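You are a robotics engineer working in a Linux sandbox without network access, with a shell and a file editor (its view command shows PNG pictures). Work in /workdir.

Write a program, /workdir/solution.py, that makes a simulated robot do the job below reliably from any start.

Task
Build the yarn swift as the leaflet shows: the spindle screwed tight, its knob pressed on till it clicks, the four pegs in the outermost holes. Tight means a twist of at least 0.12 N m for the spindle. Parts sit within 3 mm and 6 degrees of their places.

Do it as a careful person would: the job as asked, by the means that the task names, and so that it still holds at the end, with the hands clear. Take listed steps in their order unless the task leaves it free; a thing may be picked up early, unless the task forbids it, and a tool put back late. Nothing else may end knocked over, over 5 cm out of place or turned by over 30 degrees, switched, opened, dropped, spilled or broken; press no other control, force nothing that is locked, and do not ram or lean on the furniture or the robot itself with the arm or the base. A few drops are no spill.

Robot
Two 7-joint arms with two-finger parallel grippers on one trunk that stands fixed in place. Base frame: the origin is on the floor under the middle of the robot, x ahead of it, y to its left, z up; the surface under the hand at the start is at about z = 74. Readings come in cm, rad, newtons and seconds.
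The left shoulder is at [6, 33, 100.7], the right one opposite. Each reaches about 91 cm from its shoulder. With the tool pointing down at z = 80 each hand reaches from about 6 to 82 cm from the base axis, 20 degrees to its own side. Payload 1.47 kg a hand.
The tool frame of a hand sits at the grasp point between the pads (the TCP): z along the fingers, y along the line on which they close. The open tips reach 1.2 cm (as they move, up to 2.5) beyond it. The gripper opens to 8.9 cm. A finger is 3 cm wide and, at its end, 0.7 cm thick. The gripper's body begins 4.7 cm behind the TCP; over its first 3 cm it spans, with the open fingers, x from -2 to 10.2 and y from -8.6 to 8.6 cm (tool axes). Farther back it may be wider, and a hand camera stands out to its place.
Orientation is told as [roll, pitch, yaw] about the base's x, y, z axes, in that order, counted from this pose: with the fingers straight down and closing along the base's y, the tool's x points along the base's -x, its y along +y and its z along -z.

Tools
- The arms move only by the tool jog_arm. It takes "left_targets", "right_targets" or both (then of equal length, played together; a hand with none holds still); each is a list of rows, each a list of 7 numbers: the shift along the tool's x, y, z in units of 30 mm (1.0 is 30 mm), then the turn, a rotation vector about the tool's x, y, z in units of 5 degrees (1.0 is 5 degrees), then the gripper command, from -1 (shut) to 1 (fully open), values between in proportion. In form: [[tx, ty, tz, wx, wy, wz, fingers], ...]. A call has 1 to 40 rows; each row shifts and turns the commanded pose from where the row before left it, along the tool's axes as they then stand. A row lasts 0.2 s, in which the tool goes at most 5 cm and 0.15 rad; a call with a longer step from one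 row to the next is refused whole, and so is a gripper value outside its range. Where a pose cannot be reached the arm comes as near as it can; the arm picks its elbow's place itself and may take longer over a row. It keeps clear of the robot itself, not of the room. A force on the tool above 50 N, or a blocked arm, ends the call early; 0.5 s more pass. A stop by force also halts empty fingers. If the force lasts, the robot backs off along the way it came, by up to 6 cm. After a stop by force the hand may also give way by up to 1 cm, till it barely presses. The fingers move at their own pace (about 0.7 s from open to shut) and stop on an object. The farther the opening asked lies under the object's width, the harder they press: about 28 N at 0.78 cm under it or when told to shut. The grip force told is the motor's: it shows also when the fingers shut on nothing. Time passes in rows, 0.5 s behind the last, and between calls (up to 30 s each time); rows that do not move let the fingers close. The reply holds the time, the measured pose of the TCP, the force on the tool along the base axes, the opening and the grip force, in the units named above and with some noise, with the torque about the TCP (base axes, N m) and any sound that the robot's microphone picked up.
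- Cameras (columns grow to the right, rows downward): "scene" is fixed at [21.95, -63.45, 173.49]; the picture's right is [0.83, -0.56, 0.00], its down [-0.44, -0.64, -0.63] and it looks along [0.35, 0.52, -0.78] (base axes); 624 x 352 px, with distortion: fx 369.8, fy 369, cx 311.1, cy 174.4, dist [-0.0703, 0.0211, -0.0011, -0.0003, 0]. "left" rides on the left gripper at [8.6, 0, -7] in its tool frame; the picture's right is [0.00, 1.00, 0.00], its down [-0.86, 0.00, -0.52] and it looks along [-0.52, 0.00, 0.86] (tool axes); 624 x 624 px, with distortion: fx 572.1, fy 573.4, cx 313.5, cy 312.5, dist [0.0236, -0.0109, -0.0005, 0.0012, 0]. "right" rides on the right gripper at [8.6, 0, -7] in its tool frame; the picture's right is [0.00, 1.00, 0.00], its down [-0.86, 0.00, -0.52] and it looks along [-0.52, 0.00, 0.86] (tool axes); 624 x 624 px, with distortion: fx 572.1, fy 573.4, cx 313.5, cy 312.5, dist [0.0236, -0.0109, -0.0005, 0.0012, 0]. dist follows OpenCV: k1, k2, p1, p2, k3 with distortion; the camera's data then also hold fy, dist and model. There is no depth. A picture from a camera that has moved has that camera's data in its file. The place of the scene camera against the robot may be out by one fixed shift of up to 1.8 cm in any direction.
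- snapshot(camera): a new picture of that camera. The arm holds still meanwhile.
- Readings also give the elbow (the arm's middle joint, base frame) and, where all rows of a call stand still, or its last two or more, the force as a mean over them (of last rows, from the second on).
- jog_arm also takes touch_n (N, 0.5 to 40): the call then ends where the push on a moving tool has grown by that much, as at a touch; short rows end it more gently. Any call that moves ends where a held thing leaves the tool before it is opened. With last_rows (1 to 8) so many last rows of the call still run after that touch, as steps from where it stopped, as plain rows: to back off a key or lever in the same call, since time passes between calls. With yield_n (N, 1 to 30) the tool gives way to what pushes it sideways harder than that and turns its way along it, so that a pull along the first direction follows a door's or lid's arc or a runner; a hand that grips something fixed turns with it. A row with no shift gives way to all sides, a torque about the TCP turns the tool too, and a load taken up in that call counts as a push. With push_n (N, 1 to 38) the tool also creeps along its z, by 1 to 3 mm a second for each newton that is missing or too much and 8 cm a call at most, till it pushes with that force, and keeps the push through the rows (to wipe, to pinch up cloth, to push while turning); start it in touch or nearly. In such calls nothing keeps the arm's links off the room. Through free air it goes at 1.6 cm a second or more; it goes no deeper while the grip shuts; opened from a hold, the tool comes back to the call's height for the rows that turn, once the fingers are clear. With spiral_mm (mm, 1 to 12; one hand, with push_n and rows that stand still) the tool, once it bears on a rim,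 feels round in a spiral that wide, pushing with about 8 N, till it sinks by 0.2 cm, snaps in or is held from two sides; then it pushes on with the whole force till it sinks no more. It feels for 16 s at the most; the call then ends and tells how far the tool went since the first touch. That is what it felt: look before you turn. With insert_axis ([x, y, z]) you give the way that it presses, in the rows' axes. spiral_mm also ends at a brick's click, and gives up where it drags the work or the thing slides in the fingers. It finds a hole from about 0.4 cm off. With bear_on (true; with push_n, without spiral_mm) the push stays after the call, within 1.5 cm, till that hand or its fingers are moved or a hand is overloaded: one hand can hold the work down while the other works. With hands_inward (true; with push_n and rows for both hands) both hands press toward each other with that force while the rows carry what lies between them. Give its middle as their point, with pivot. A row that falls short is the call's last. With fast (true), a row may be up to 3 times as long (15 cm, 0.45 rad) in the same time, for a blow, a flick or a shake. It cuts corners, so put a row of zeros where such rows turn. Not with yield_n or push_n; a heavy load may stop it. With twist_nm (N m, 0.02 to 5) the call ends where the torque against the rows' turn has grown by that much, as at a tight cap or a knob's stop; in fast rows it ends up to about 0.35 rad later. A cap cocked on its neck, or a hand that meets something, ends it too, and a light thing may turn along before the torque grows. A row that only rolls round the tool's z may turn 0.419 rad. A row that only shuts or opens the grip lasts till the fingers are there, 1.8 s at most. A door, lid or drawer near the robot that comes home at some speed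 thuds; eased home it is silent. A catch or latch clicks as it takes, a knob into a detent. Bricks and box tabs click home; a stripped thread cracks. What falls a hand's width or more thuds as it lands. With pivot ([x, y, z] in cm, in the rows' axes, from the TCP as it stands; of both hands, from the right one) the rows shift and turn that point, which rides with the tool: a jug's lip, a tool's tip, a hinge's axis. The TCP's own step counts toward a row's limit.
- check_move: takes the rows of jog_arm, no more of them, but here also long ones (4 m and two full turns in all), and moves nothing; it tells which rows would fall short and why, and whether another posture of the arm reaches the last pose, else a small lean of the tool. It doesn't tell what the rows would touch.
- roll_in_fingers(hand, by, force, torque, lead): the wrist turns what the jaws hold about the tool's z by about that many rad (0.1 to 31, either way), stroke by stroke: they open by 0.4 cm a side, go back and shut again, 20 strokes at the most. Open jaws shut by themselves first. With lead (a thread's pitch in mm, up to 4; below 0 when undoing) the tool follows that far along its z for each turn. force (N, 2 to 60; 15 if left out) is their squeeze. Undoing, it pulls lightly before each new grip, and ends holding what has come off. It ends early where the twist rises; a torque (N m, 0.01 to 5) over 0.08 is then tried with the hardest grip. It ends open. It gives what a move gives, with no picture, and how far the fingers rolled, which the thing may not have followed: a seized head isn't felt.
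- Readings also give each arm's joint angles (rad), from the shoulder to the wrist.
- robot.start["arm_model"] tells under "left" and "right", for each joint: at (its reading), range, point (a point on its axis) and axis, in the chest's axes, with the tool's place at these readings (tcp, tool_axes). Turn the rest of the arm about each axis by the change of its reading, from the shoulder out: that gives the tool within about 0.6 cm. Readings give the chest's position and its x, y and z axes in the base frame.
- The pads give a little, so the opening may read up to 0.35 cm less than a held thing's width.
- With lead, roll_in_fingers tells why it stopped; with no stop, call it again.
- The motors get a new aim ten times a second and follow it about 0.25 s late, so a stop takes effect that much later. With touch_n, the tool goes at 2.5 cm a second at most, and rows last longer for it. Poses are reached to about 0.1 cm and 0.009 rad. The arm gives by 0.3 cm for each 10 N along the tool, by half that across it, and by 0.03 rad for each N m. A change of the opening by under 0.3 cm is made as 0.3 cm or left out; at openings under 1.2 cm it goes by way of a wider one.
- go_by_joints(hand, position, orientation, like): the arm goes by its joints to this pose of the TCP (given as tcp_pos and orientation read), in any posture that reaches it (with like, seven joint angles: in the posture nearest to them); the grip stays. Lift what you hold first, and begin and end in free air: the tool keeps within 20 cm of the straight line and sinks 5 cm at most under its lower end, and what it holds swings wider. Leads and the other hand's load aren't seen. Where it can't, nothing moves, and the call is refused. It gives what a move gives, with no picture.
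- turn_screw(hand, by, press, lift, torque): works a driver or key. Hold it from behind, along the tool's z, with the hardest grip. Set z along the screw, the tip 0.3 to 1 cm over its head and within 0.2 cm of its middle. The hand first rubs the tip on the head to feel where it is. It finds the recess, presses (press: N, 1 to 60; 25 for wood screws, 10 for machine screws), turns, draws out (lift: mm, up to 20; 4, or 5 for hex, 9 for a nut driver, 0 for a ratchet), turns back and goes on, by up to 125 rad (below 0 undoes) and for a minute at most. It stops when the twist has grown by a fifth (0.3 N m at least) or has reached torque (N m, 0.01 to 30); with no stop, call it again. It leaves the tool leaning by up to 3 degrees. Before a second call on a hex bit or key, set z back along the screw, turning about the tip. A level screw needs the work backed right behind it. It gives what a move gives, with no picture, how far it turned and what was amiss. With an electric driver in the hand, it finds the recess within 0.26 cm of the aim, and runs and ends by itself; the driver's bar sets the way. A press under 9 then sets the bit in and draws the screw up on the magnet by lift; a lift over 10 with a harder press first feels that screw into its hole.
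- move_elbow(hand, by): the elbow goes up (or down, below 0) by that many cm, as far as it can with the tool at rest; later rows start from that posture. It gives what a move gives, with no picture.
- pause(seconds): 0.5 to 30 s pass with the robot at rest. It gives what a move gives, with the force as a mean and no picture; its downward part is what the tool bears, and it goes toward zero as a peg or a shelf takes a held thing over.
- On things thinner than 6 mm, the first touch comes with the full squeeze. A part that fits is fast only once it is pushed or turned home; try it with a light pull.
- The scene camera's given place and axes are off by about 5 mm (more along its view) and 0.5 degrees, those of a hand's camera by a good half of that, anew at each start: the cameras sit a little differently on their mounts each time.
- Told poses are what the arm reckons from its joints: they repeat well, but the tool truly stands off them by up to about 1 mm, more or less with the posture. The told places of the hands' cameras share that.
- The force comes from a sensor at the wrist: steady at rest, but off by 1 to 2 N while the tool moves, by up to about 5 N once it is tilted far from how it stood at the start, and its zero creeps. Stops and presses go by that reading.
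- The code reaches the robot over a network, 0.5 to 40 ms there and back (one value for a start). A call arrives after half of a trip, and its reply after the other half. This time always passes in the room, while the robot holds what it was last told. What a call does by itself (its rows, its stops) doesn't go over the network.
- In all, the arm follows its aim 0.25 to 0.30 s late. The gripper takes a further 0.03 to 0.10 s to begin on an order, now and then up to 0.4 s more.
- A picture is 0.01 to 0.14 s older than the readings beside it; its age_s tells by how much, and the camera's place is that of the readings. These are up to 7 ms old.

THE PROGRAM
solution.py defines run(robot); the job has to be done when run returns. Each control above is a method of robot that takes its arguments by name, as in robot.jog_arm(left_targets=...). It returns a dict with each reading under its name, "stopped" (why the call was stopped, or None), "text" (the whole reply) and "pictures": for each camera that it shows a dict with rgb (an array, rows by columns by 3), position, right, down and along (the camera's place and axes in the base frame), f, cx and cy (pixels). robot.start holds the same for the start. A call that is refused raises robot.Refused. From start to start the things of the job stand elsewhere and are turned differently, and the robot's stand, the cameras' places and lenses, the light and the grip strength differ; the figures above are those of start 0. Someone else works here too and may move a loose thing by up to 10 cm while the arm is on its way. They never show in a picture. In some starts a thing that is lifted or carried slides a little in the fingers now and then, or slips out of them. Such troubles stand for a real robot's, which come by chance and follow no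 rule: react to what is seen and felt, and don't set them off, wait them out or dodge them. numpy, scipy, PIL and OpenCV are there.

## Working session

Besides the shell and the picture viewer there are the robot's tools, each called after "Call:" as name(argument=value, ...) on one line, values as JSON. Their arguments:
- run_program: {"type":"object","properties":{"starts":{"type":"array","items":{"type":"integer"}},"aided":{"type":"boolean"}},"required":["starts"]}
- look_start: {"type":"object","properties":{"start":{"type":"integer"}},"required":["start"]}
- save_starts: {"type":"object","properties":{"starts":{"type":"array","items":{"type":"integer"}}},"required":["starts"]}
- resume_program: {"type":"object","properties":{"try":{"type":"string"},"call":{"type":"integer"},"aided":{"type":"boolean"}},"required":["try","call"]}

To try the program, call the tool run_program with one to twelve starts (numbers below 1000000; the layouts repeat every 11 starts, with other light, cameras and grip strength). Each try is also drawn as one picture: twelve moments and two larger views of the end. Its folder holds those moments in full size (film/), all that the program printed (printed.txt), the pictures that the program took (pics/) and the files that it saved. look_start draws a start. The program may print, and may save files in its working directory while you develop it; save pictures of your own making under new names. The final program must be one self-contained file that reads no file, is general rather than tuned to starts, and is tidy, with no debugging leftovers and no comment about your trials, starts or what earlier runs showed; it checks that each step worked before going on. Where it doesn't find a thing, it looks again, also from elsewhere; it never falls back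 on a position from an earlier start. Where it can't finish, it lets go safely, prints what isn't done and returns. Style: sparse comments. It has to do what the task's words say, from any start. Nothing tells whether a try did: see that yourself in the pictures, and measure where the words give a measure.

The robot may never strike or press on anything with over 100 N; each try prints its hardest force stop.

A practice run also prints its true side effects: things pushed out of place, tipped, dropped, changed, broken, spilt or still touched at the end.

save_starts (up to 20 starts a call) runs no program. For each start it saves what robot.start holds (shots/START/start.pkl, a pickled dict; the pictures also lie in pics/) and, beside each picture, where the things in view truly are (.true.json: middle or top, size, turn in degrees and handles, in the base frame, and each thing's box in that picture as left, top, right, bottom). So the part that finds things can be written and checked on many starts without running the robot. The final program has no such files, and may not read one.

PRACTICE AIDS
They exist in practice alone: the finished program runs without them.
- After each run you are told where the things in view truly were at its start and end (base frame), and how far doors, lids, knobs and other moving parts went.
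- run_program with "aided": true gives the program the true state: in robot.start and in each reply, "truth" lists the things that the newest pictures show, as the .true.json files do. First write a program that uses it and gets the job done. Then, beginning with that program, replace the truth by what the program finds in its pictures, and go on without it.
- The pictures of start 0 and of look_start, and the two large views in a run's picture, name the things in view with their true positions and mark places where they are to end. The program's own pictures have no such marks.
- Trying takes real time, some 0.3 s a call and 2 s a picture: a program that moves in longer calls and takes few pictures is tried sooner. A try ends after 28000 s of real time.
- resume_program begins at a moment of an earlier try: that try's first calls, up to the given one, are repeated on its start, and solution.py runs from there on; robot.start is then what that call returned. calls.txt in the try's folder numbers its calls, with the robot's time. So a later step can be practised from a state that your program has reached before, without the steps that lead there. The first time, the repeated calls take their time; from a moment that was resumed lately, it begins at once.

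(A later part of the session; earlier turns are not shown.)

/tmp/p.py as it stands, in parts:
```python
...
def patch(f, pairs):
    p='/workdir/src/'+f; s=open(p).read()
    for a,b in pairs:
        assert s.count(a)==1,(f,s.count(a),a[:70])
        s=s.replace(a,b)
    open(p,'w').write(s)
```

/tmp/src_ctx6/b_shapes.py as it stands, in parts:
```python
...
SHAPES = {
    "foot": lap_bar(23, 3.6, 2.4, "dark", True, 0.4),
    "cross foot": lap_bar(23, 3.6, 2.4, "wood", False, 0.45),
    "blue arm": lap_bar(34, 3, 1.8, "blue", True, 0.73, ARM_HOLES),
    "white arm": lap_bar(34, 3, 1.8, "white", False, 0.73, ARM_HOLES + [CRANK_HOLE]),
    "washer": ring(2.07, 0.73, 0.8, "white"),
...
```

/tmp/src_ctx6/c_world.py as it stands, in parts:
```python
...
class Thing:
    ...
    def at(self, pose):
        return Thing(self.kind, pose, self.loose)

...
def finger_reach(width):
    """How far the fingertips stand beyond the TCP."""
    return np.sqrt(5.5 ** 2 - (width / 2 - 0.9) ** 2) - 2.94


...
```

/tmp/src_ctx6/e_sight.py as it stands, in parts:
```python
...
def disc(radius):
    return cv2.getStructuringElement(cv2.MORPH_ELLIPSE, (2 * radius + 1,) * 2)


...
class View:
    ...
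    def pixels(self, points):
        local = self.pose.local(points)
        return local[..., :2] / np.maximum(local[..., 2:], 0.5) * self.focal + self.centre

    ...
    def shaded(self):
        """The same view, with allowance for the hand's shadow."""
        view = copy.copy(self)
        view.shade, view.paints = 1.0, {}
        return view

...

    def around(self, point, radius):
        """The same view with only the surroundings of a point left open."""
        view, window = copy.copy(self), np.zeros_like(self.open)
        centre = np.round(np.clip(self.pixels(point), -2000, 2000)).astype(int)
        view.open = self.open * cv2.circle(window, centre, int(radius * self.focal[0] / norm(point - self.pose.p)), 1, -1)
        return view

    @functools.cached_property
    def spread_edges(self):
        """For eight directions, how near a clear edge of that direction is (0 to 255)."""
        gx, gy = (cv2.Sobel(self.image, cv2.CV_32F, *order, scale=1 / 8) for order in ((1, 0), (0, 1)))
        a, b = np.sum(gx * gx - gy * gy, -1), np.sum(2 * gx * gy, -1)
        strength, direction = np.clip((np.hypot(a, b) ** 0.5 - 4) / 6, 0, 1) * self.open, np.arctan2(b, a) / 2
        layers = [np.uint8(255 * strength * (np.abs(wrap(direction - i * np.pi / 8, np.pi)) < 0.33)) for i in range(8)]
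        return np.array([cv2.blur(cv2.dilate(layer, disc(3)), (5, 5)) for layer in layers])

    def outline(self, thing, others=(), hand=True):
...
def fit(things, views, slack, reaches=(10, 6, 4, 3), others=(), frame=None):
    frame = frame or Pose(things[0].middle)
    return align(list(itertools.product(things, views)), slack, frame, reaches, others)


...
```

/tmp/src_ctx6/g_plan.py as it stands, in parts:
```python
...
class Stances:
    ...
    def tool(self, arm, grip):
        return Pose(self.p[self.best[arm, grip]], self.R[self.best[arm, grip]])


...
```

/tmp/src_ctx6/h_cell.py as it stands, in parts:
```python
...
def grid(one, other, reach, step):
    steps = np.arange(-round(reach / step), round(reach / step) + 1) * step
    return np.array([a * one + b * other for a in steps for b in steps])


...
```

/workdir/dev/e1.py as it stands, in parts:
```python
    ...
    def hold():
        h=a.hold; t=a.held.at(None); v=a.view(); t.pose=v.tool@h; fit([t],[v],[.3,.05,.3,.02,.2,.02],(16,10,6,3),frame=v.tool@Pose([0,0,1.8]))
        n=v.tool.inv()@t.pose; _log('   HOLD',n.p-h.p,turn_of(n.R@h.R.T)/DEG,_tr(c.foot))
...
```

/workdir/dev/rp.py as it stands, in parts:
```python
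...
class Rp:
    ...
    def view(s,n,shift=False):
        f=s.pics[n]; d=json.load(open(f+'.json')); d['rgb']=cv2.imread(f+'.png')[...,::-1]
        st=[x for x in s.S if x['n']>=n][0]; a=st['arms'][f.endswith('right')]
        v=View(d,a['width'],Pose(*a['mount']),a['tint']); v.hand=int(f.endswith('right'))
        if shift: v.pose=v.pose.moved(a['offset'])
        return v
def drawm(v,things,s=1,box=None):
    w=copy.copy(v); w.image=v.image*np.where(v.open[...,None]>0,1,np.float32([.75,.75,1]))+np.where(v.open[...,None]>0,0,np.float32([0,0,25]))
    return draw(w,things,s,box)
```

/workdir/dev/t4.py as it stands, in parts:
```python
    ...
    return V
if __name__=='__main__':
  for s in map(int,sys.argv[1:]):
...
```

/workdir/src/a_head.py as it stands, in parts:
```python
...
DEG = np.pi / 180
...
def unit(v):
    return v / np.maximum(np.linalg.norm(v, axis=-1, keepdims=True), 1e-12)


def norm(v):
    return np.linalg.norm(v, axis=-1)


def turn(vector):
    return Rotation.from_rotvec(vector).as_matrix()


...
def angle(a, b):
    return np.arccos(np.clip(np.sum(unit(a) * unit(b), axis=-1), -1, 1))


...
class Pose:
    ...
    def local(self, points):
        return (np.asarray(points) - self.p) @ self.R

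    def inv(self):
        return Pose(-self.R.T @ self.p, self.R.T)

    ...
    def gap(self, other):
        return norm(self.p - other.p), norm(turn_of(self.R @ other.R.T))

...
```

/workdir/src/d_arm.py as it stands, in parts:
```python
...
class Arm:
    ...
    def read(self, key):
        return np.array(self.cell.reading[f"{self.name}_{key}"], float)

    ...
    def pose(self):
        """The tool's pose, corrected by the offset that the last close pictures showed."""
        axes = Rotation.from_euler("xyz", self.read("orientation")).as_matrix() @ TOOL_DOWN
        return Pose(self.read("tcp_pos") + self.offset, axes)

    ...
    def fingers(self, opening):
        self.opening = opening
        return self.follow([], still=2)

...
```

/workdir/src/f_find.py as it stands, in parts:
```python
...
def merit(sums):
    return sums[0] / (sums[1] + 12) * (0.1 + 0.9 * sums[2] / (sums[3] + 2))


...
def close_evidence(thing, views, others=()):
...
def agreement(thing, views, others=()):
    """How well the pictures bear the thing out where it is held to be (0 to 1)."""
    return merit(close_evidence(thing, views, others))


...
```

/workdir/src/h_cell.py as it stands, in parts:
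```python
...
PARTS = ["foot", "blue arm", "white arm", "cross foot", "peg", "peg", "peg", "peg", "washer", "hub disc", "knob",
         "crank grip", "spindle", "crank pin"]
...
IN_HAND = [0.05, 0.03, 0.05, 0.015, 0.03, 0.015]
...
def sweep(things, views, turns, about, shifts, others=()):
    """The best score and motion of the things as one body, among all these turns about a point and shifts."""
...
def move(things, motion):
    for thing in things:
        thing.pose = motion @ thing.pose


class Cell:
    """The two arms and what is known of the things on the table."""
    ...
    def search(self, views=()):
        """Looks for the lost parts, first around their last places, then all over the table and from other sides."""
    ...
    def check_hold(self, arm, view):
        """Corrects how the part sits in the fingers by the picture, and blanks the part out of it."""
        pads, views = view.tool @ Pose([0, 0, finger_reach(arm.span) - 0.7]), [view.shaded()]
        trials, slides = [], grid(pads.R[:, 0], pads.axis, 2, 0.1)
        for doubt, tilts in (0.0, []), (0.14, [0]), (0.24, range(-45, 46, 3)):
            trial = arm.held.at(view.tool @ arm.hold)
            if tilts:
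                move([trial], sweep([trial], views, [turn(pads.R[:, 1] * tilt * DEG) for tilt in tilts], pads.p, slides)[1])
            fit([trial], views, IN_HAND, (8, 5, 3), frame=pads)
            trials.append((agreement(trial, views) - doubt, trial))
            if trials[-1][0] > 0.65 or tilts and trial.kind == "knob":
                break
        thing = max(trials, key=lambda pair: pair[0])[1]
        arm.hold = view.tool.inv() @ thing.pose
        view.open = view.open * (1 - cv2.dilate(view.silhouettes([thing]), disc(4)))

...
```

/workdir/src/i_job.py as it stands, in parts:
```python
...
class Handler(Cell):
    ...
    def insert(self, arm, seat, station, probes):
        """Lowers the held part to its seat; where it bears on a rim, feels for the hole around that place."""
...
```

```bash
cd /workdir && cat dev/lib.py | head -40; cat dev/restore.py; cat src/f_find.py | sed -n 1,140p
```

```text
import glob,pickle,sys,time,os
for _f in sorted(glob.glob('/workdir/src/*.py')): exec(compile(open(_f).read(),_f,'exec'))
np.set_printoptions(precision=2,suppress=True,linewidth=170)
def load(s):
    log=pickle.load(open(f'/workdir/data/sv/{s}.pkl','rb'))
    for l in log: l['pic']['rgb']=cv2.imdecode(l['pic']['rgb'],1); l['tool']=Pose(*l['tool'])
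    return log
NAMES={'cross foot':'cross foot','glide washer':'washer','blue swift arm':'blue arm','white swift arm':'white arm','hub disc':'hub disc','skein peg':'peg','crank pin':'crank pin','crank grip':'crank grip','spindle':'spindle','spindle knob':'knob','swift foot':'foot','swift work board':'board','swift leaflet':'leaflet'}
def truth_of(log):
    T={}
    for l in log:
        for t in l['truth'] or []: T[t['name'],tuple(t['centre'])]=t
    return list(T.values())
def draw(view,things,s=1,box=None):
    im=np.ascontiguousarray(np.clip(view.image[...,::-1],0,255).astype(np.uint8)); x0=y0=0
    if box is not None: x0,y0,w,h=box; im=im[y0:y0+h,x0:x0+w]
    im=cv2.resize(im,None,fx=s,fy=s,interpolation=cv2.INTER_CUBIC)
    for t in things:
        i,sil,uv,n=view.outline(t,things)
        for u,k in zip(uv,sil): cv2.circle(im,tuple(np.round(((u-[x0,y0]+.5)*s-.5)*16).astype(int)),12,(0,255,0) if k else (0,0,255),-1,cv2.LINE_AA,4)
    return im
def tile(ims,cols):
    ims=list(ims)+[ims[0]*0]*(-len(ims)%cols)
    return np.vstack([np.hstack(ims[i:i+cols]) for i in range(0,len(ims),cols)])


def restore(c, st):
    c.things[:] = [Thing(k, Pose(p, R), False) for k, p, R in st['fixed']]
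    c.lost[:] = [c.parts[i] for i in st['lost']]
    for t, (p, R, e, s) in zip(c.parts, st['parts']):
        t.pose, t.entry = Pose(p, R), e
        if t not in c.lost: c.things.append(t)
    for t, (p, R, e, s) in zip(c.parts, st['parts']):
        if s: t.station = Station(min([o for o in c.things + c.lost if o.kind == s[0]], key=lambda o: norm(o.pose.p - s[1])), Pose(s[2], s[3]), s[4])
    c.base[:], c.rotor[:] = [c.parts[i] for i in st['base']], [c.parts[i] for i in st['rotor']]
    for a, d in zip(c.arms, st['arms']):
        a.mount, a.tint, a.offset, a.opening, a.span = Pose(*d['mount']), np.array(d['tint']), np.array(d['offset']), d['opening'], d['span']
        a.held, a.hold = (None if d['held'] is None else c.parts[d['held']]), d['hold'] and Pose(*d['hold'])
    c.facing = st.get('facing') or -np.pi / 2
    holes = [c.places[p] for p in c.pegs]
    for i, (s, p) in st.get('places', {}).items():
        if c.parts[i] in c.pegs: c.places[c.parts[i]] = next(h for h in holes if h.support is c.parts[s] and norm(h.local.p - p) < .1)
    for t in c.base[1:] + c.rotor: t.station = c.places[t]
    return c


# ---------------------------------------------------------------- finding things

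FREE = [1.5, 1.5, 1.5, 0.4, 0.4, 0.4]
LEVEL = [1.5, 1.5, 0.01, 0.001, 0.001, 0.2]
RESTING = [1.0, 1.0, 0.04, 0.008, 0.008, 0.2]
RESTS = {"peg": (0, 92), "spindle": (0, 103), "crank pin": (0, 97), "crank grip": (0, 90), "knob": (0, 55, 80, 105, 130, 155, 180),
         "washer": (0, 30, 90), "hub disc": (0, 30, 90)}


def spaced(count, most):
    return np.linspace(0, count - 1, min(count, most)).astype(int)


def evidence(thing, shifts, view, others=()):
    """For the thing moved by each shift: edge hits, edge samples, paint hits and paint samples in the view."""
    sums, shape = np.zeros((4, len(shifts))), thing.shape
    index, rim, _, normal = view.outline(thing, others, hand=False)
    some = spaced(len(index), 70)
    cells = view.cells(view.pixels(thing.pose(shape.points[index[some]]) + shifts[:, None]))
    weight = view.open[cells] * (0.4 + 0.6 * rim[some]) * len(index) / max(len(some), 1)
    sums[:2] = np.sum(weight * view.spread_edges[(directions(normal[some]), *cells)], 1) / 255, weight.sum(1)
    index = view.faces(thing, others)
    for paint in np.unique(shape.skin_paint[index]):
        own = index[shape.skin_paint[index] == paint]
        cells = view.cells(view.pixels(thing.pose(shape.skin[own[spaced(len(own), 20)]]) + shifts[:, None]))
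        sums[2:] += np.mean(view.open[cells] * view.paint(paint)[cells], 1) / 255 * len(own), \
            np.mean(view.open[cells], 1) * len(own)
    return sums


def merit(sums):
    return sums[0] / (sums[1] + 12) * (0.1 + 0.9 * sums[2] / (sums[3] + 2))


def best_shift(thing, shifts, views, others=()):
    scores = merit(sum(evidence(thing, shifts, view, others) for view in views))
    return scores.max(), thing.pose.moved(shifts[np.argmax(scores)])


def close_evidence(thing, views, others=()):
    sums = np.zeros(4)
    for view in views:
        index, rim, uv, normal = view.outline(thing, others)
        if len(index) > 2:
            offset, clear = view.nearest_edges(uv, normal, 4)
            weight, pixel = 0.25 + 0.75 * rim, view.focal[0] / norm(thing.middle - view.pose.p)
            sums[:2] += weight @ (np.minimum(clear / 0.35, 1) / (1 + (offset / (1 + 0.03 * pixel)) ** 4)), weight.sum()
        index = view.faces(thing, others)
        colours = sample(view.image, view.pixels(thing.pose(thing.shape.skin[index])))
        sums[2:] += likeness(colours, thing.shape.skin_paint[index], view.shade).sum(), len(index)
    return sums


def agreement(thing, views, others=()):
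    """How well the pictures bear the thing out where it is held to be (0 to 1)."""
    return merit(close_evidence(thing, views, others))


def rest_turns(kind):
    shape = SHAPES[kind]
    for tilt in np.array(RESTS.get(kind, [0])) * DEG:
        span = (2 * np.pi * np.sin(tilt) if shape.round else np.pi / 1.5) * shape.radius
        count = int(span / 0.7) + 1
        for yaw in np.arange(count) * (2 * np.pi if shape.round else np.pi) / count:
            yield turn(Z * yaw) @ turn(Y * tilt)


def ground(points, board):
    """The height of the board or of the table under points."""
    return np.where((np.abs(board.pose.local(points)[..., :2]) < board.shape.high[:2]).all(-1), BOARD_TOP, TABLE)


def seeds(view, paint, known, spacing):
    """A grid of pixels close to unexplained patches of a paint."""
    pixel = view.focal[0] / norm(view.on_level(view.centre[None], BOARD_TOP)[0] - view.pose.p)
    taken = view.silhouettes([thing for thing in known if paint in thing.shape.skin_paint and thing.kind != "leaflet"])
    free = 1 - cv2.dilate(taken, disc(4))
    patches = cv2.morphologyEx(np.uint8(view.paint(paint) > 110) * view.open * free, cv2.MORPH_OPEN, disc(2))
    if PAINTS[paint] in ("wood", "dark", "white"):
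        borders = [cv2.morphologyEx(view.silhouettes([thing]), cv2.MORPH_GRADIENT, disc(13)) if thing.kind == "board"
                   else cv2.dilate(view.silhouettes([thing]), disc(9)) for thing in known if not thing.loose]
        patches = patches * (view.spread_edges.max(0) > 200) * (sum(borders) == 0)
    close = (cv2.distanceTransform(np.uint8(patches == 0), cv2.DIST_L2, 3) < 1.2 * pixel) & (free > 0)
    step = int(pixel * spacing)
    uv = np.argwhere(close[::step, ::step])[:, ::-1] * step
    places = view.on_level(uv, TABLE)
    return uv[on_table(places, 1.5) & view.commands(places)]


def on_table(points, margin=0.0):
    return (np.abs(points[..., :2] - TABLE_MIDDLE) < TABLE_HALF - margin).all(-1)


def guesses(kind, view, known):
    """Poses (score, pose) that one picture suggests for a thing that is not among the known ones."""
    shape, board = SHAPES[kind], next(thing for thing in known if thing.kind == "board")
    paint = PAINTS.index("pink") if kind == "peg" else np.bincount(shape.skin_paint).argmax()
    anchor = shape.skin[shape.skin_paint == paint].mean(0) * Z
    uv = seeds(view, paint, known, 0.3 if shape.round else 0.6)
    tiles, found = uv // (156 if shape.round else 312) @ [1, 100], []
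    for R in rest_turns(kind) if len(uv) else []:
        height = (R @ anchor)[2] - (shape.points @ R[2]).min()
        places = view.on_level(uv, ground(view.on_level(uv, BOARD_TOP + height), board) + height)
        for tile in np.unique(tiles):
            some = places[tiles == tile]
            found.append(best_shift(Thing(kind, Pose(some.mean(0) - R @ anchor, R)), some - some.mean(0), [view], None))
    return found


def laid(thing, supports):
    """The pose in which the thing comes to rest on the supports if it sinks and tips from where it is."""
    pose, shape = thing.pose, thing.shape
    samples = np.concatenate([shape.points[spaced(len(shape.points), 900)], shape.skin])
    supports = [other for other in supports if other is not thing and
                other.shape.distance(other.pose.local(thing.middle)) < shape.radius + 1]
    for tip in (0.0,) if thing.kind == "knob" else (0.15, 0.15, 0.08, 0.03):
        points, centre = pose(samples), pose(shape.balls[:, :3].mean(0))
        points = points[points[:, 2] < points[:, 2].min() + 3.2]
        floor = np.full(len(points), TABLE)
        for other in supports:
            probe = points + 0.7 * Z
            for _ in range(8):
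                gap = other.shape.distance(other.pose.local(probe))
                probe = probe - gap[:, None] * Z
            floor = np.where((np.abs(gap) < 0.03) & (probe[:, 2] < points[:, 2] + 0.7), np.maximum(floor, probe[:, 2]), floor)
        rise, a, b = linprog([1, 0, 0], -np.c_[np.ones(len(points)), (points - centre)[:, :2]], points[:, 2] - floor,
                             bounds=[(None, None), (-tip, tip), (-tip, tip)]).x
        pose = pose.turned(turn([b, -a, 0]), centre).moved(rise * Z)
    return pose


def knob_misfit(knob, axes, view, known):
    """For each axis: how badly the knob's green silhouette and dark bore go with it, and where its centre then shows."""
    centre, spokes = knob.pose(KNOB_CENTRE), np.array([heading(a) for a in np.arange(40) * np.pi / 20])
    frame, spots = Pose(centre, swing(Z, centre - view.pose.p)), grid(X, Y, 2.25, 0.03)
    red, green, blue = np.log(sample(view.image, view.pixels(frame(spots))) + 6).T
    mask = cv2.morphologyEx(np.uint8(green > np.maximum(red + 0.18, blue)).reshape(151, 151), cv2.MORPH_OPEN, disc(4))
    rim = frame(1.6 * spokes)
```

```bash
cd /workdir && cat > dev/t30.py <<'E'
exec(open('/workdir/dev/rp.py').read())
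ims=[]
for run,n in (('028_start29',364),('028_start29',341),('028_start32',369)):
    R=Rp('runs/'+run); v=R.view(n); st=[x for x in R.S if x['n']>=n][0]; a=st['arms'][v.hand]
    t=Thing('peg',v.tool@Pose(*a['hold']))
    print(run,n,a['hold'][0],a['span'])
    ims+= [drawm(v,[]),drawm(v,[t])]
cv2.imwrite('/tmp/a.png',np.vstack([np.hstack(ims[0::2]),np.hstack(ims[1::2])]))
E
OMP_NUM_THREADS=1 python3 dev/t30.py
```

```text
028_start29 364 [-3.12 -0.    6.2 ] 1.3
028_start29 341 [-2.39  0.02  5.31] 1.3
028_start32 369 [-6.82 -0.    7.57] 2.0
```

View /tmp/a.png

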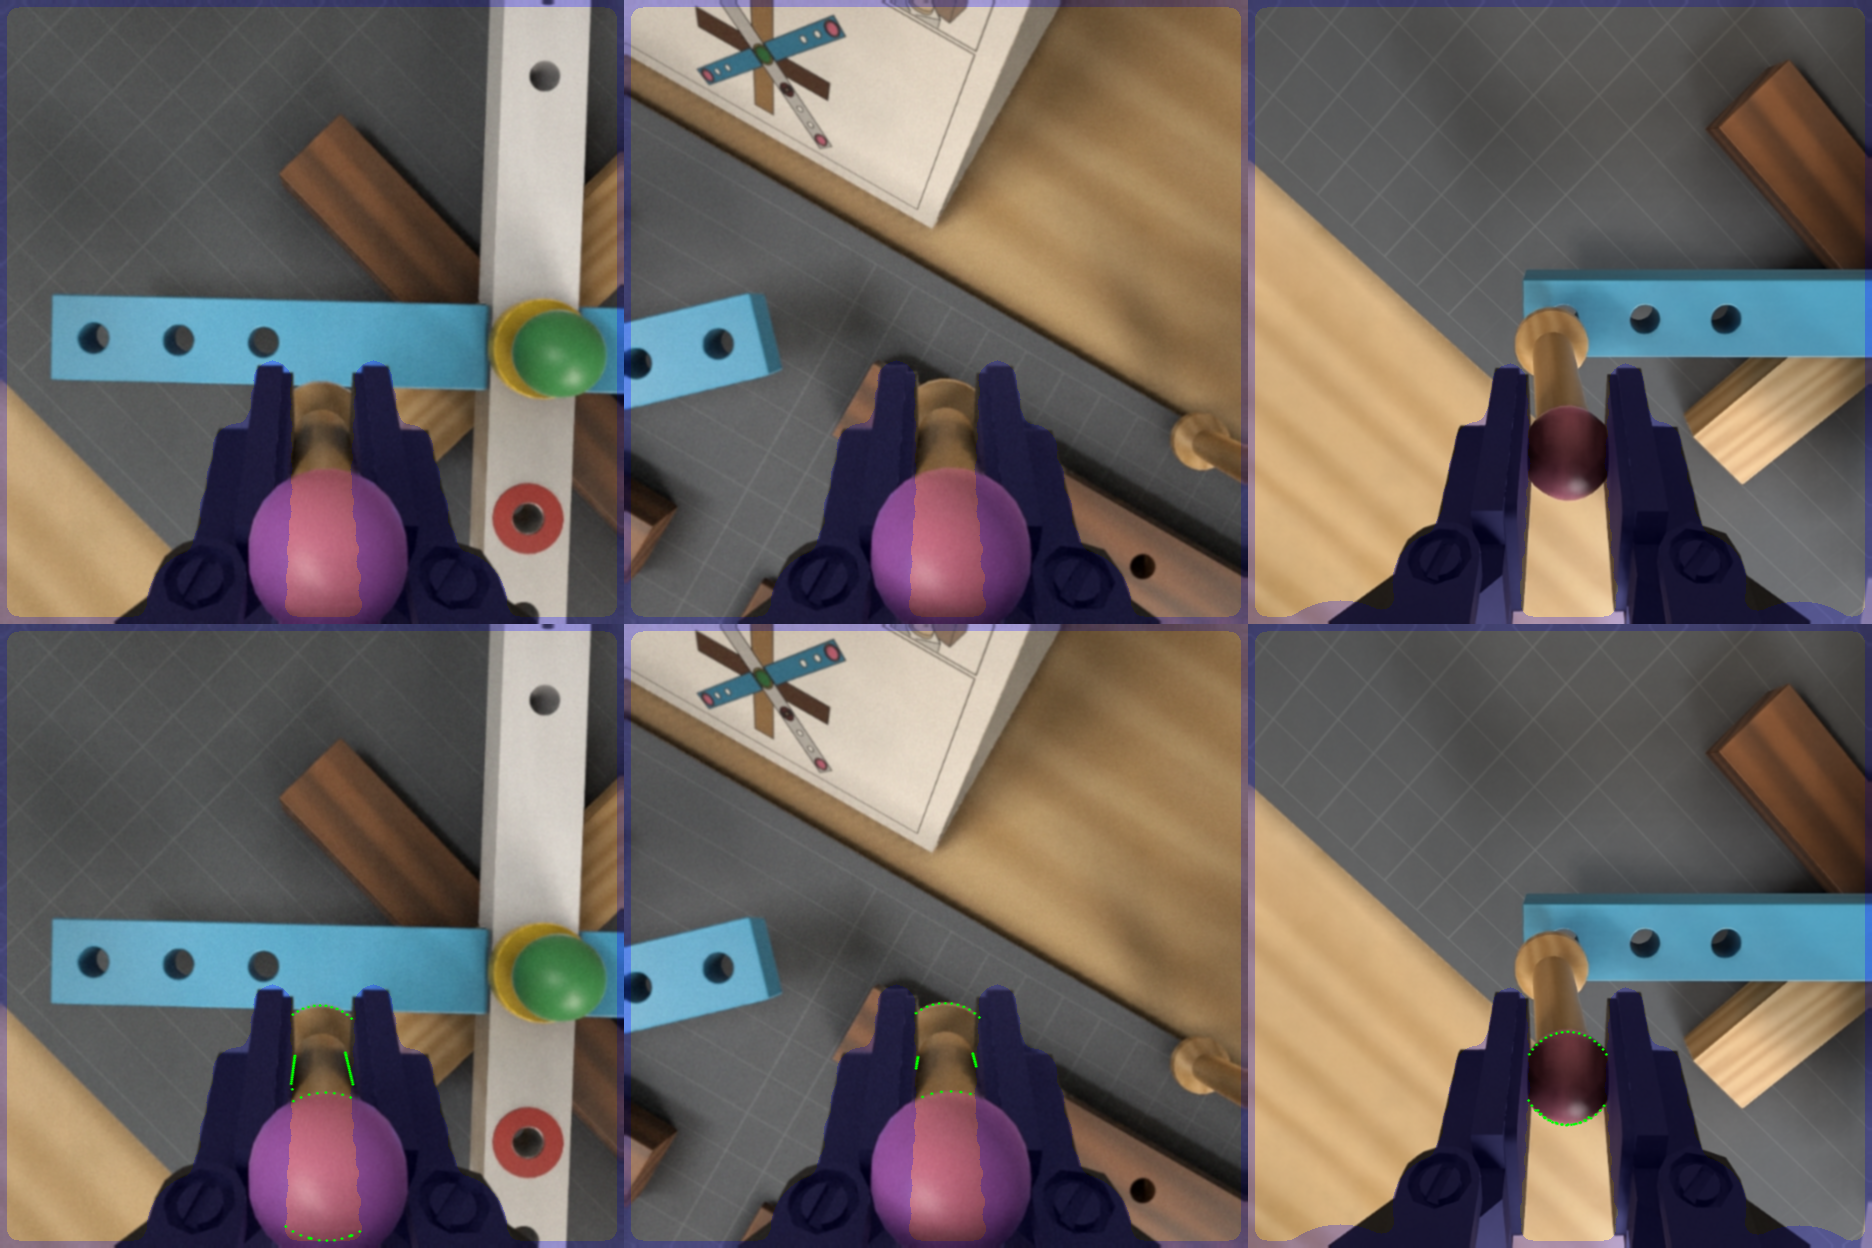

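```bash
cd /workdir && cat > dev/holds.py <<'E'
import glob,re,sys,numpy as np
for a in sys.argv[1:]:
  for d in sorted(glob.glob(f'/workdir/runs/{a}*')):
    n=0
    for l in open(d+'/log.txt'):
        w=l.split()
        if len(w)>3 and w[2]=='hold':
            m=[np.array(x.split(),float) for x in re.findall(r'\[([^\]]*)\]',l)]; n+=1
            t=re.search(r'tilt ([\d.]+)/(\d+)',l); 
            if len(m)<4: continue
            dt=abs(float(t[1])-float(t[2])); dt=min(dt,abs(180-float(t[1])-float(t[2])))
            if abs(m[0]).max()>.13 or abs(m[2]).max()>2 or abs(m[3]).max()>.3 or dt>2.5: print(d[-7:],w[0],l[l.index('hold')+5:l.index('mid')],m[0],m[2],re.search(r'q[\d.]+',l)[0],'err',m[3],t[0])
    print('  ',d[-7:],n,'holds')
E
python3 dev/holds.py 026 028 | cut -c1-140
```

```text
start24 #607 spindle  [ 0.08  0.   -0.21] [-0.1 -0.2 -0.2] q0.70 err [-0.07  0.05  0.3 ] tilt 102.9/103
start24 #750 washer  [ 0.01 -0.    0.11] [0.  0.1 0. ] q0.70 err [-0.21 -0.04  0.13] tilt 0.2/3
start24 #752 washer  [ 0.02 -0.    0.  ] [-0.  -0.2  0. ] q0.68 err [-0.13 -0.03  0.09] tilt 0.3/3
start24 #841 knob  [-0.3   0.    0.39] [-0. -0. -0.] q0.49 err [-0.06 -0.59  0.17] tilt 25.0/24
start24 #843 knob  [-0.01  0.   -0.01] [-0.  -0.1 -0. ] q0.45 err [-0.03 -0.48  0.1 ] tilt 24.8/24
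start24 #869 knob  [-0.38 -0.01  0.52] [0.  0.4 0. ] q0.64 err [ 0.05  0.39 -0.07] tilt 25.8/23
start24 #871 knob  [ 0.01 -0.    0.01] [0.  0.2 0. ] q0.69 err [-0.02  0.43 -0.12] tilt 25.7/23
start24 #899 knob  [-0.51 -0.01  0.58] [ 0.  -0.2  0. ] q0.56 err [ 0.06  0.61 -0.14] tilt 24.9/26
start24 #901 knob  [ 0.01 -0.    0.  ] [0.  0.1 0. ] q0.64 err [ 0.06  0.58 -0.11] tilt 25.0/26
start24 #988 peg  [-0.13  0.02  0.4 ] [-0.2  1.   0. ] q0.77 err [-0.2  -0.21 -0.02] tilt 1.0/1
   start24 74 holds
start25 #70 spindle  [-0.19 -0.    0.01] [ 0.1 -0.3  0.1] q0.75 err [-0.06 -0.13 -0.05] tilt 102.6/102
start25 #120 spindle  [-0.31  0.    0.19] [ 0.1 -0.   0.1] q0.65 err [-0.1  -0.06 -0.16] tilt 102.9/104
start25 #304 white arm  [-0.17 -0.   -0.12] [-0.1 -0.3 -0. ] q0.84 err [ 0.02  0.02 -0.1 ] tilt 0.2/1
start25 #379 knob  [-0.4  0.   0.2] [-0.   0.1 -0. ] q0.47 err [-0.26  0.16 -0.21] tilt 25.2/58
start25 #381 knob  [ 0.11  0.   -0.09] [-0.   0.1 -0. ] q0.62 err [-0.25  0.08 -0.18] tilt 24.9/58
start25 #406 knob  [0.01 0.   0.02] [-0.  -0.2  0. ] q0.41 err [ 0.26 -0.07  0.12] tilt 80.0/88
start25 #408 knob  [ 0.   -0.    0.01] [ 0.  -0.1 -0. ] q0.46 err [ 0.2  -0.05  0.14] tilt 79.3/87
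start25 #437 knob  [-0.29  0.01  0.21] [-0.   0.2 -0.1] q0.74 err [ 0.06  0.   -0.3 ] tilt 24.9/27
start25 #462 knob  [-0.18  0.    0.01] [ 0.   0.1 -0. ] q0.68 err [-0.11 -0.06 -0.2 ] tilt 0.5/1
start25 #506 peg  [-0.42  0.    0.28] [ 0. -0. -0.] q0.40 err [ 0.08 -0.11 -0.5 ] tilt 0.3/0
start25 #508 peg  [-0.01  0.   -0.01] [ 0. -0. -0.] q0.56 err [ 0.01 -0.12 -0.5 ] tilt 0.5/1
   start25 40 holds
start33 #292 knob  [-0.03  0.   -0.02] [ 0.  -0.3 -0. ] q0.57 err [-0.03  0.06 -0.05] tilt 80.3/77
start33 #294 knob  [-0.02 -0.   -0.01] [ 0.  -0.1  0. ] q0.64 err [ 0.05  0.05 -0.04] tilt 80.5/77
   start33 34 holds
start34 #413 peg  [-0.02  0.06  0.17] [-0.8  0.   0. ] q0.78 err [-0.25 -0.05 -0.21] tilt 0.8/1
   start34 24 holds
   start26 30 holds
start27 #117 spindle  [-0.    0.01  0.2 ] [-0.2 -0.4  0.2] q0.59 err [ 0.08 -0.02 -0.12] tilt 0.3/0
start27 #263 hub disc  [-0.09 -0.01 -0.18] [0.1 0.5 0.1] q0.57 err [ 0.   -0.06 -0.  ] tilt 0.4/2
start27 #265 hub disc  [-0.31  0.    0.36] [ 0.  -8.3 -0. ] q0.76 err [-0.12 -0.06 -0.41] tilt 8.1/2
   start27 26 holds
start28 #305 knob  [-0.31  0.    0.39] [-0.  -0.3 -0. ] q0.62 err [-0.15 -0.15 -0.24] tilt 0.5/0
   start28 31 holds
start29 #74 spindle  [-0.   -0.01  0.01] [ 0.2 -0.4 -0.2] q0.67 err [-0.09 -0.44 -0.09] tilt 0.5/0
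start29 #76 spindle  [0. 0. 0.] [-0.1  0.1  0. ] q0.67 err [-0.06 -0.43 -0.1 ] tilt 0.4/0
start29 #176 blue arm  [-0.   -0.    0.01] [0.  0.4 0.1] q0.57 err [-0.1   0.16 -0.37] tilt 0.7/0
start29 #178 blue arm  [-0.    0.01  0.01] [-0.   0.5 -0.1] q0.61 err [-0.18  0.17 -0.33] tilt 0.8/0
start29 #222 hub disc  [-0.01  0.   -0.  ] [-0.  0. -0.] q0.72 err [-0.03  0.08 -0.02] tilt 0.2/8
start29 #224 hub disc  [-0.    0.01  0.  ] [-0.   0.2 -0.1] q0.68 err [ 0.02  0.06 -0.08] tilt 0.5/8
start29 #279 peg  [-0.03 -0.01 -0.02] [ 0.1 -0.3  0.1] q0.48 err [-0.01  0.02 -0.33] tilt 0.3/1
start29 #281 peg  [-0.03 -0.   -0.02] [0. 0. 0.] q0.67 err [-0.05  0.04 -0.4 ] tilt 0.3/0
start29 #364 peg  [-0.88  0.    0.82] [0.1 0.8 0. ] q0.58 err [-0.19 -0.12 -1.18] tilt 1.2/0
start29 #366 peg  [0.01 0.   0.01] [-0.   0.2 -0. ] q0.56 err [-0.15 -0.14 -1.19] tilt 1.3/0
start29 #525 crank grip  [ 0.01 -0.01  0.  ] [-0.   0.  -0.1] q0.55 err [-0.21  0.13 -0.38] tilt 0.1/0
start29 #527 crank grip  [ 0. -0. -0.] [-0.1  0.1 -0. ] q0.57 err [-0.16  0.14 -0.34] tilt 0.6/1
   start29 32 holds
start30 #239 hub disc  [-0.02  0.    0.16] [-0.  -2.7 -0. ] q0.75 err [-0.16 -0.03 -0.25] tilt 2.6/0
start30 #267 knob  [-0.09  0.    0.21] [-0.   0.3 -0. ] q0.66 err [-0.24 -0.06 -0.28] tilt 0.1/1
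   start30 28 holds
start31 #219 white arm  [ 0.19 -0.01  0.24] [ 0.  -0.7 -0.1] q0.49 err [ 0.03 -0.01  0.12] tilt 0.8/2
   start31 32 holds
start32 #99 spindle  [0.   0.02 0.31] [-0.3 -0.3  0.3] q0.67 err [-0.04 -0.16 -0.09] tilt 0.7/2
start32 #367 peg  [-0.01 -0.   -0.  ] [ 0.  -0.1  0. ] q0.29 err [ 0.18 -0.27  0.24] tilt 0.5/4
start32 #369 peg  [-2.29  0.   -0.6 ] [ -0.  -32.7  -0. ] q0.68 err [-1.55 -1.93  0.25] tilt 32.8/4
start32 #371 peg  [-0.03 -0.   -0.03] [-0.  -0.2  0. ] q0.63 err [-1.06 -1.71 -0.75] tilt 0.2/31
start32 #373 peg  [-0.  0. -0.] [-0.   0.1 -0. ] q0.66 err [-1.08 -1.68 -0.75] tilt 0.2/31
start32 #397 peg  [-0.22  0.   -0.08] [-0.  -0.4  0. ] q0.63 err [-0.09  0.02 -0.04] tilt 92.5/93
start32 #417 peg  [-0.27  0.    0.28] [0.  0.8 0.1] q0.85 err [ 0.11  0.07 -0.1 ] tilt 0.8/1
   start32 40 holds
   start35 30 holds
```

```bash
cd /workdir && cat > dev/t31.py <<'E'
# replay first hold checks: nominal hold from the log, compare with truth
exec(open('/workdir/dev/rp.py').read())
import re
def cases(runs):
  for d in sorted(sum((glob.glob(f'/workdir/runs/{a}*') for a in runs),[])):
    R=Rp(d); L=[l for l in open(d+'/log.txt') if len(l.split())>3 and l.split()[2]=='hold' and 'err' in l]
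    rows=[]
    for l in L:
        m=[np.array(x.split(),float) for x in re.findall(r'\[([^\]]*)\]',l)]; t=re.search(r'tilt ([\d.]+)/(\d+)',l)
        rows.append((int(l.split()[0][1:]),l[l.index('hold')+5:l.index('mid')].strip(),m,float(t[2])))
    for i,(n,kind,m,tilt) in enumerate(rows):
        st=[x for x in R.S if x['n']>=n][0]
        if n not in R.pics: continue
        v=R.view(n); a=st['arms'][v.hand]
        if a['held'] is None or PARTS[a['held']]!=kind: continue
        h=Pose(*a['hold']); after=None
        for r in [r for r in rows[i:] if r[0]<=st['n']][::-1]:
            after=h; h=Pose(h.p-r[2][1],turn(-r[2][2]*DEG)@h.R)
        true=v.tool.local((v.tool@after)(SHAPES[kind].middle)-m[3])
        v.width=a['width']; yield d[-7:],n,kind,a['span'],h,after,true,tilt,v
class A: pass
if __name__=='__main__':
  E=[]; only=os.environ.get('KIND'); Q=[]
  for d,n,kind,span,h,after,true,tilt,v in cases(sys.argv[1:]):
    if only and kind!=only: continue
    arm=A(); arm.span,arm.hold,arm.held=span,h,Thing(kind,v.tool@h); mid=SHAPES[kind].middle
    w=copy.copy(v); Cell.check_hold(None,arm,w)
    e=[x(mid)-true for x in (h,after,arm.hold)]; E.append([norm(x) for x in e])
    tl=[angle((v.tool@x).axis,Z)/DEG for x in (h,after,arm.hold)]
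    if norm(arm.hold(mid)-h(mid))>.12 or norm(after(mid)-h(mid))>.12 or abs(tl[2]-tl[0])>2 or abs(tl[2]-tilt)>2.5 and abs(tl[2]+tilt-180)>2.5:
        print(d,n,kind,'nom',e[0],'old',e[1],'new',e[2],'tilt',np.round(tl,1),tilt,flush=True)
  E=np.array(E); print(len(E),E.mean(0),(E>.35).sum(0))
E
python3 - <<'E'
import sys; sys.path.insert(0,'/tmp'); from p import patch
patch('h_cell.py',[('''        pads, views = view.tool @ Pose([0, 0, finger_reach(arm.span) - 0.7]), [view.shaded()]
        trials, slides = [], grid(pads.R[:, 0], pads.axis, 2, 0.1)
        for doubt, tilts in (0.0, []), (0.14, [0]), (0.24, range(-45, 46, 3)):
            trial = arm.held.at(view.tool @ arm.hold)
            if tilts:
                move([trial], sweep([trial], views, [turn(pads.R[:, 1] * tilt * DEG) for tilt in tilts], pads.p, slides)[1])
            fit([trial], views, IN_HAND, (8, 5, 3), frame=pads)
            trials.append((agreement(trial, views) - doubt, trial))
            if trials[-1][0] > 0.65 or tilts and trial.kind == "knob":
                break
        thing = max(trials, key=lambda pair: pair[0])[1]
''','''        pads, expected = view.tool @ Pose([0, 0, finger_reach(arm.span) - 0.7]), arm.held.at(view.tool @ arm.hold)
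        views, sight, trials = [view.shaded().baring(expected)], unit(pads.p - view.pose.p), []
        # A slide along the line of sight hardly shows, so only slides across it, down, or out of the fingers are tried.
        ways = np.array([np.cross(pads.R[:, 1], sight), pads.axis, Z - pads.R[:, 1] * pads.R[2, 1]])
        slides = (ways * np.arange(-1.2, 1.21, 0.06)[:, None, None]).reshape(-1, 3)
        least = close_evidence(expected, views)[1]
        for tilts in [], [0], range(-15, 16, 2):
            trial = expected.at(expected.pose)
            if tilts:
                move([trial], sweep([trial], views, [turn(pads.R[:, 1] * tilt * DEG) for tilt in tilts], pads.p, slides)[1])
            fit([trial], views, IN_HAND, (8, 5, 3), frame=pads)
            sums, slide = close_evidence(trial, views), (trial.pose @ expected.pose.inv())(pads.p) - pads.p
            doubt = 0.07 * bool(tilts) + 0.3 * abs(slide @ sight) + 0.01 * trial.pose.gap(expected.pose)[1] / DEG
            trials.append((merit(np.maximum(sums, [0, 0.85 * least, 0, 0])) - doubt, trial))
            if trials[-1][0] > 0.65 or tilts and trial.kind == "knob":
                break
        thing = max(trials, key=lambda pair: pair[0])[1]
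''')])
patch('e_sight.py',[('''    @functools.cached_property
    def spread_edges''','''    def baring(self, held):
        """The same view, open where a held part is in front of the fingers."""
        view, points = copy.copy(self), held.pose(held.shape.points)
        front, window = points[self.tool.local(points)[:, 0] > 1.8], np.zeros_like(self.open)
        if len(front) > 2:
            cv2.fillConvexPoly(window[7:-7, 7:-7], cv2.convexHull(np.round(self.pixels(front) - 7).astype(np.int32)), 1)
        view.open = self.open | cv2.dilate(window, disc(5))
        return view

    @functools.cached_property
    def spread_edges''')])
E
(OMP_NUM_THREADS=1 python3 dev/t31.py 026 > /tmp/o1 2>&1 &  OMP_NUM_THREADS=1 python3 dev/t31.py 028 > /tmp/o2 2>&1; wait); cat /tmp/o1 /tmp/o2 | cut -c1-160
```

```text
start24 607 spindle nom [-0.04 -0.02 -0.1 ] old [ 0.05 -0.02 -0.31] new [-0.05 -0.01 -0.22] tilt [103.1 102.9 102.3] 103.0
start24 750 washer nom [-0.16 -0.07 -0.3 ] old [-0.15 -0.07 -0.19] new [-0.09 -0.07 -0.24] tilt [0.2 0.1 0.1] 3.0
start24 752 washer nom [-0.11 -0.04 -0.13] old [-0.09 -0.04 -0.13] new [-0.09 -0.04 -0.13] tilt [0.4 0.3 0.3] 3.0
start24 841 knob nom [-0.31 -0.06 -0.35] old [-0.61 -0.06  0.04] new [-0.32 -0.06 -0.18] tilt [25.  25.  24.9] 24.0
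start24 869 knob nom [ 0.03 -0.04 -0.32] old [-0.34 -0.05  0.2 ] new [ 0.02 -0.04 -0.09] tilt [25.4 25.8 25.3] 23.0
start24 871 knob nom [-0.38  0.02  0.25] old [-0.36  0.02  0.26] new [-0.36  0.02  0.26] tilt [25.5 25.7 25.8] 23.0
start24 899 knob nom [-0.02 -0.05 -0.25] old [-0.53 -0.06  0.34] new [-0.03 -0.05 -0.07] tilt [25.1 24.9 25.1] 26.0
start24 988 peg nom [-0.16 -0.01 -0.38] old [-0.29  0.01  0.02] new [-0.15 -0.   -0.22] tilt [0.1 1.  0.3] 1.0
start24 1006 peg nom [-0.12 -0.01 -0.11] old [-0.12 -0.01 -0.12] new [-0.02 -0.01 -0.28] tilt [0.3 0.3 0.8] 0.0
start25 50 spindle nom [0.36 0.12 0.13] old [0.25 0.13 0.03] new [0.26 0.13 0.03] tilt [102.7 102.4 102.3] 102.0
start25 70 spindle nom [0.24 0.13 0.03] old [0.06 0.13 0.04] new [ 0.14  0.13 -0.06] tilt [102.9 102.6 102.7] 102.0
start25 120 spindle nom [ 0.23  0.06 -0.02] old [-0.08  0.06  0.17] new [ 0.13  0.06 -0.08] tilt [102.9 102.9 104. ] 104.0
start25 278 blue arm nom [ 0.36  0.1  -0.17] old [ 0.34  0.08 -0.2 ] new [ 0.16  0.1  -0.03] tilt [0.5 1.  4.2] 1.0
start25 304 white arm nom [0.2  0.   0.22] old [ 0.03 -0.    0.1 ] new [0.03 0.   0.06] tilt [0.5 0.3 0.2] 1.0
start25 379 knob nom [ 0.09  0.07 -0.01] old [-0.31  0.07  0.18] new [-0.    0.07 -0.09] tilt [25.3 25.2 25.3] 58.0
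start25 381 knob nom [-0.36  0.12  0.25] old [-0.25  0.12  0.16] new [-0.35  0.12  0.25] tilt [25.  24.9 25. ] 58.0
start25 406 knob nom [-0.26  0.13  0.04] old [-0.26  0.13  0.06] new [-0.25  0.14  0.06] tilt [80.2 80.  80. ] 88.0
start25 408 knob nom [-0.23  0.11 -0.  ] old [-0.22  0.11  0.01] new [-0.23  0.11  0.01] tilt [79.4 79.3 79.3] 87.0
start25 437 knob nom [ 0.1  -0.01  0.02] old [-0.19  0.    0.24] new [-0.14 -0.    0.21] tilt [25.1 24.9 25.3] 27.0
start25 462 knob nom [0.11 0.11 0.19] old [-0.07  0.11  0.2 ] new [0.02 0.11 0.11] tilt [0.4 0.5 0.4] 1.0
start25 506 peg nom [0.14 0.08 0.15] old [-0.28  0.08  0.43] new [0.16 0.08 0.2 ] tilt [0.2 0.2 3.2] 0.0
start33 292 knob nom [-0.   -0.06  0.07] old [-0.03 -0.06  0.05] new [-0.   -0.07 -0.04] tilt [80.1 80.4 79.6] 77.0
start33 294 knob nom [0.03 0.   0.09] old [0.01 0.   0.08] new [ 0.01 -0.    0.08] tilt [80.4 80.5 80.5] 77.0
start34 134 spindle nom [ 0.03  0.07 -0.17] old [ 0.03  0.07 -0.16] new [-0.01  0.06  0.01] tilt [0.4 0.6 2. ] 1.0
start34 136 spindle nom [ 0.04  0.03 -0.04] old [ 0.05  0.03 -0.02] new [0.04 0.03 0.08] tilt [0.5 0.9 0.8] 1.0
start34 413 peg nom [-0.19 -0.19  0.04] old [-0.21 -0.14  0.21] new [-0.2  -0.14  0.2 ] tilt [0.4 0.8 0.8] 1.0
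172 [0.18 0.18 0.17] [11 11  7]
start26 271 hub disc nom [-0.29  0.03 -0.05] old [-0.19  0.04  0.05] new [-0.19  0.04  0.05] tilt [0.  0.1 0.3] 1.0
start27 117 spindle nom [ 0.1   0.08 -0.12] old [0.09 0.08 0.08] new [0.12 0.08 0.02] tilt [0.3 0.3 3.3] 0.0
start27 263 hub disc nom [0.07 0.06 0.17] old [-0.03  0.05 -0.01] new [-0.07  0.06  0.05] tilt [0.2 0.4 0.2] 2.0
start27 265 hub disc nom [ 0.05 -0.01 -0.02] old [-0.26 -0.01  0.34] new [-0.06 -0.    0.11] tilt [0.3 8.1 5. ] 2.0
start27 396 peg nom [-0.1   0.04 -0.09] old [-0.12  0.03 -0.08] new [-0.12  0.04  0.16] tilt [0.2 0.1 3. ] 1.0
start28 305 knob nom [ 0.04  0.05 -0.21] old [-0.26  0.05  0.18] new [ 0.04  0.06 -0.21] tilt [0.2 0.5 0.2] 0.0
start29 222 hub disc nom [ 0.01 -0.08  0.02] old [ 0.   -0.08  0.02] new [ 0.   -0.08  0.02] tilt [0.2 0.2 0.2] 8.0
start29 224 hub disc nom [ 0.   -0.05  0.09] old [ 0.   -0.04  0.09] new [-0.   -0.04  0.1 ] tilt [0.3 0.5 0.5] 8.0
start29 364 peg nom [ 0.1  -0.04  0.08] old [-0.79 -0.05  0.91] new [ 0.05 -0.04  0.03] tilt [0.4 1.2 0.1] 0.0
start30 239 hub disc nom [-0.21 -0.05  0.02] old [-0.23 -0.05  0.18] new [-0.12 -0.05  0.09] tilt [0.2 2.6 2.8] 0.0
start30 267 knob nom [-0.22 -0.07  0.  ] old [-0.3  -0.07  0.21] new [-0.24 -0.07  0.16] tilt [0.2 0.1 0.6] 1.0
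start31 219 white arm nom [-0.18  0.04 -0.36] old [ 0.01  0.03 -0.12] new [-0.06  0.04 -0.06] tilt [0.1 0.8 2.7] 2.0
start32 99 spindle nom [-0.04 -0.02 -0.12] old [-0.04  0.    0.18] new [-0.04 -0.    0.18] tilt [0.2 0.7 0.6] 2.0
start32 367 peg nom [ 0.    0.32 -0.24] old [-0.    0.32 -0.25] new [-0.01  0.32 -0.24] tilt [0.4 0.5 0.5] 4.0
start32 369 peg nom [-0.03  0.26 -0.29] old [-2.31  0.26 -0.88] new [-0.03  0.26 -0.29] tilt [ 0.1 32.8  0.3] 4.0
start32 371 peg nom [-1.84  0.46 -0.91] old [-1.87  0.46 -0.95] new [-1.88  0.46 -0.95] tilt [0.1 0.3 0.3] 31.0
start32 373 peg nom [-1.86  0.42 -0.94] old [-1.87  0.42 -0.94] new [-1.87  0.42 -0.94] tilt [0.3 0.2 0.2] 31.0
start32 397 peg nom [ 0.13 -0.02  0.13] old [-0.09 -0.02  0.04] new [-0.06 -0.02 -0.03] tilt [92.1 92.5 91.8] 93.0
start32 417 peg nom [ 0.2   0.03 -0.14] old [-0.06  0.03  0.15] new [ 0.01  0.03 -0.07] tilt [0.2 0.8 0.2] 1.0
start32 457 peg nom [-0.2  -0.01 -0.08] old [-0.2  -0.01 -0.07] new [-0.29 -0.01  0.13] tilt [92.2 92.3 92.2] 93.0
248 [0.17 0.18 0.17] [15 15 12]
```

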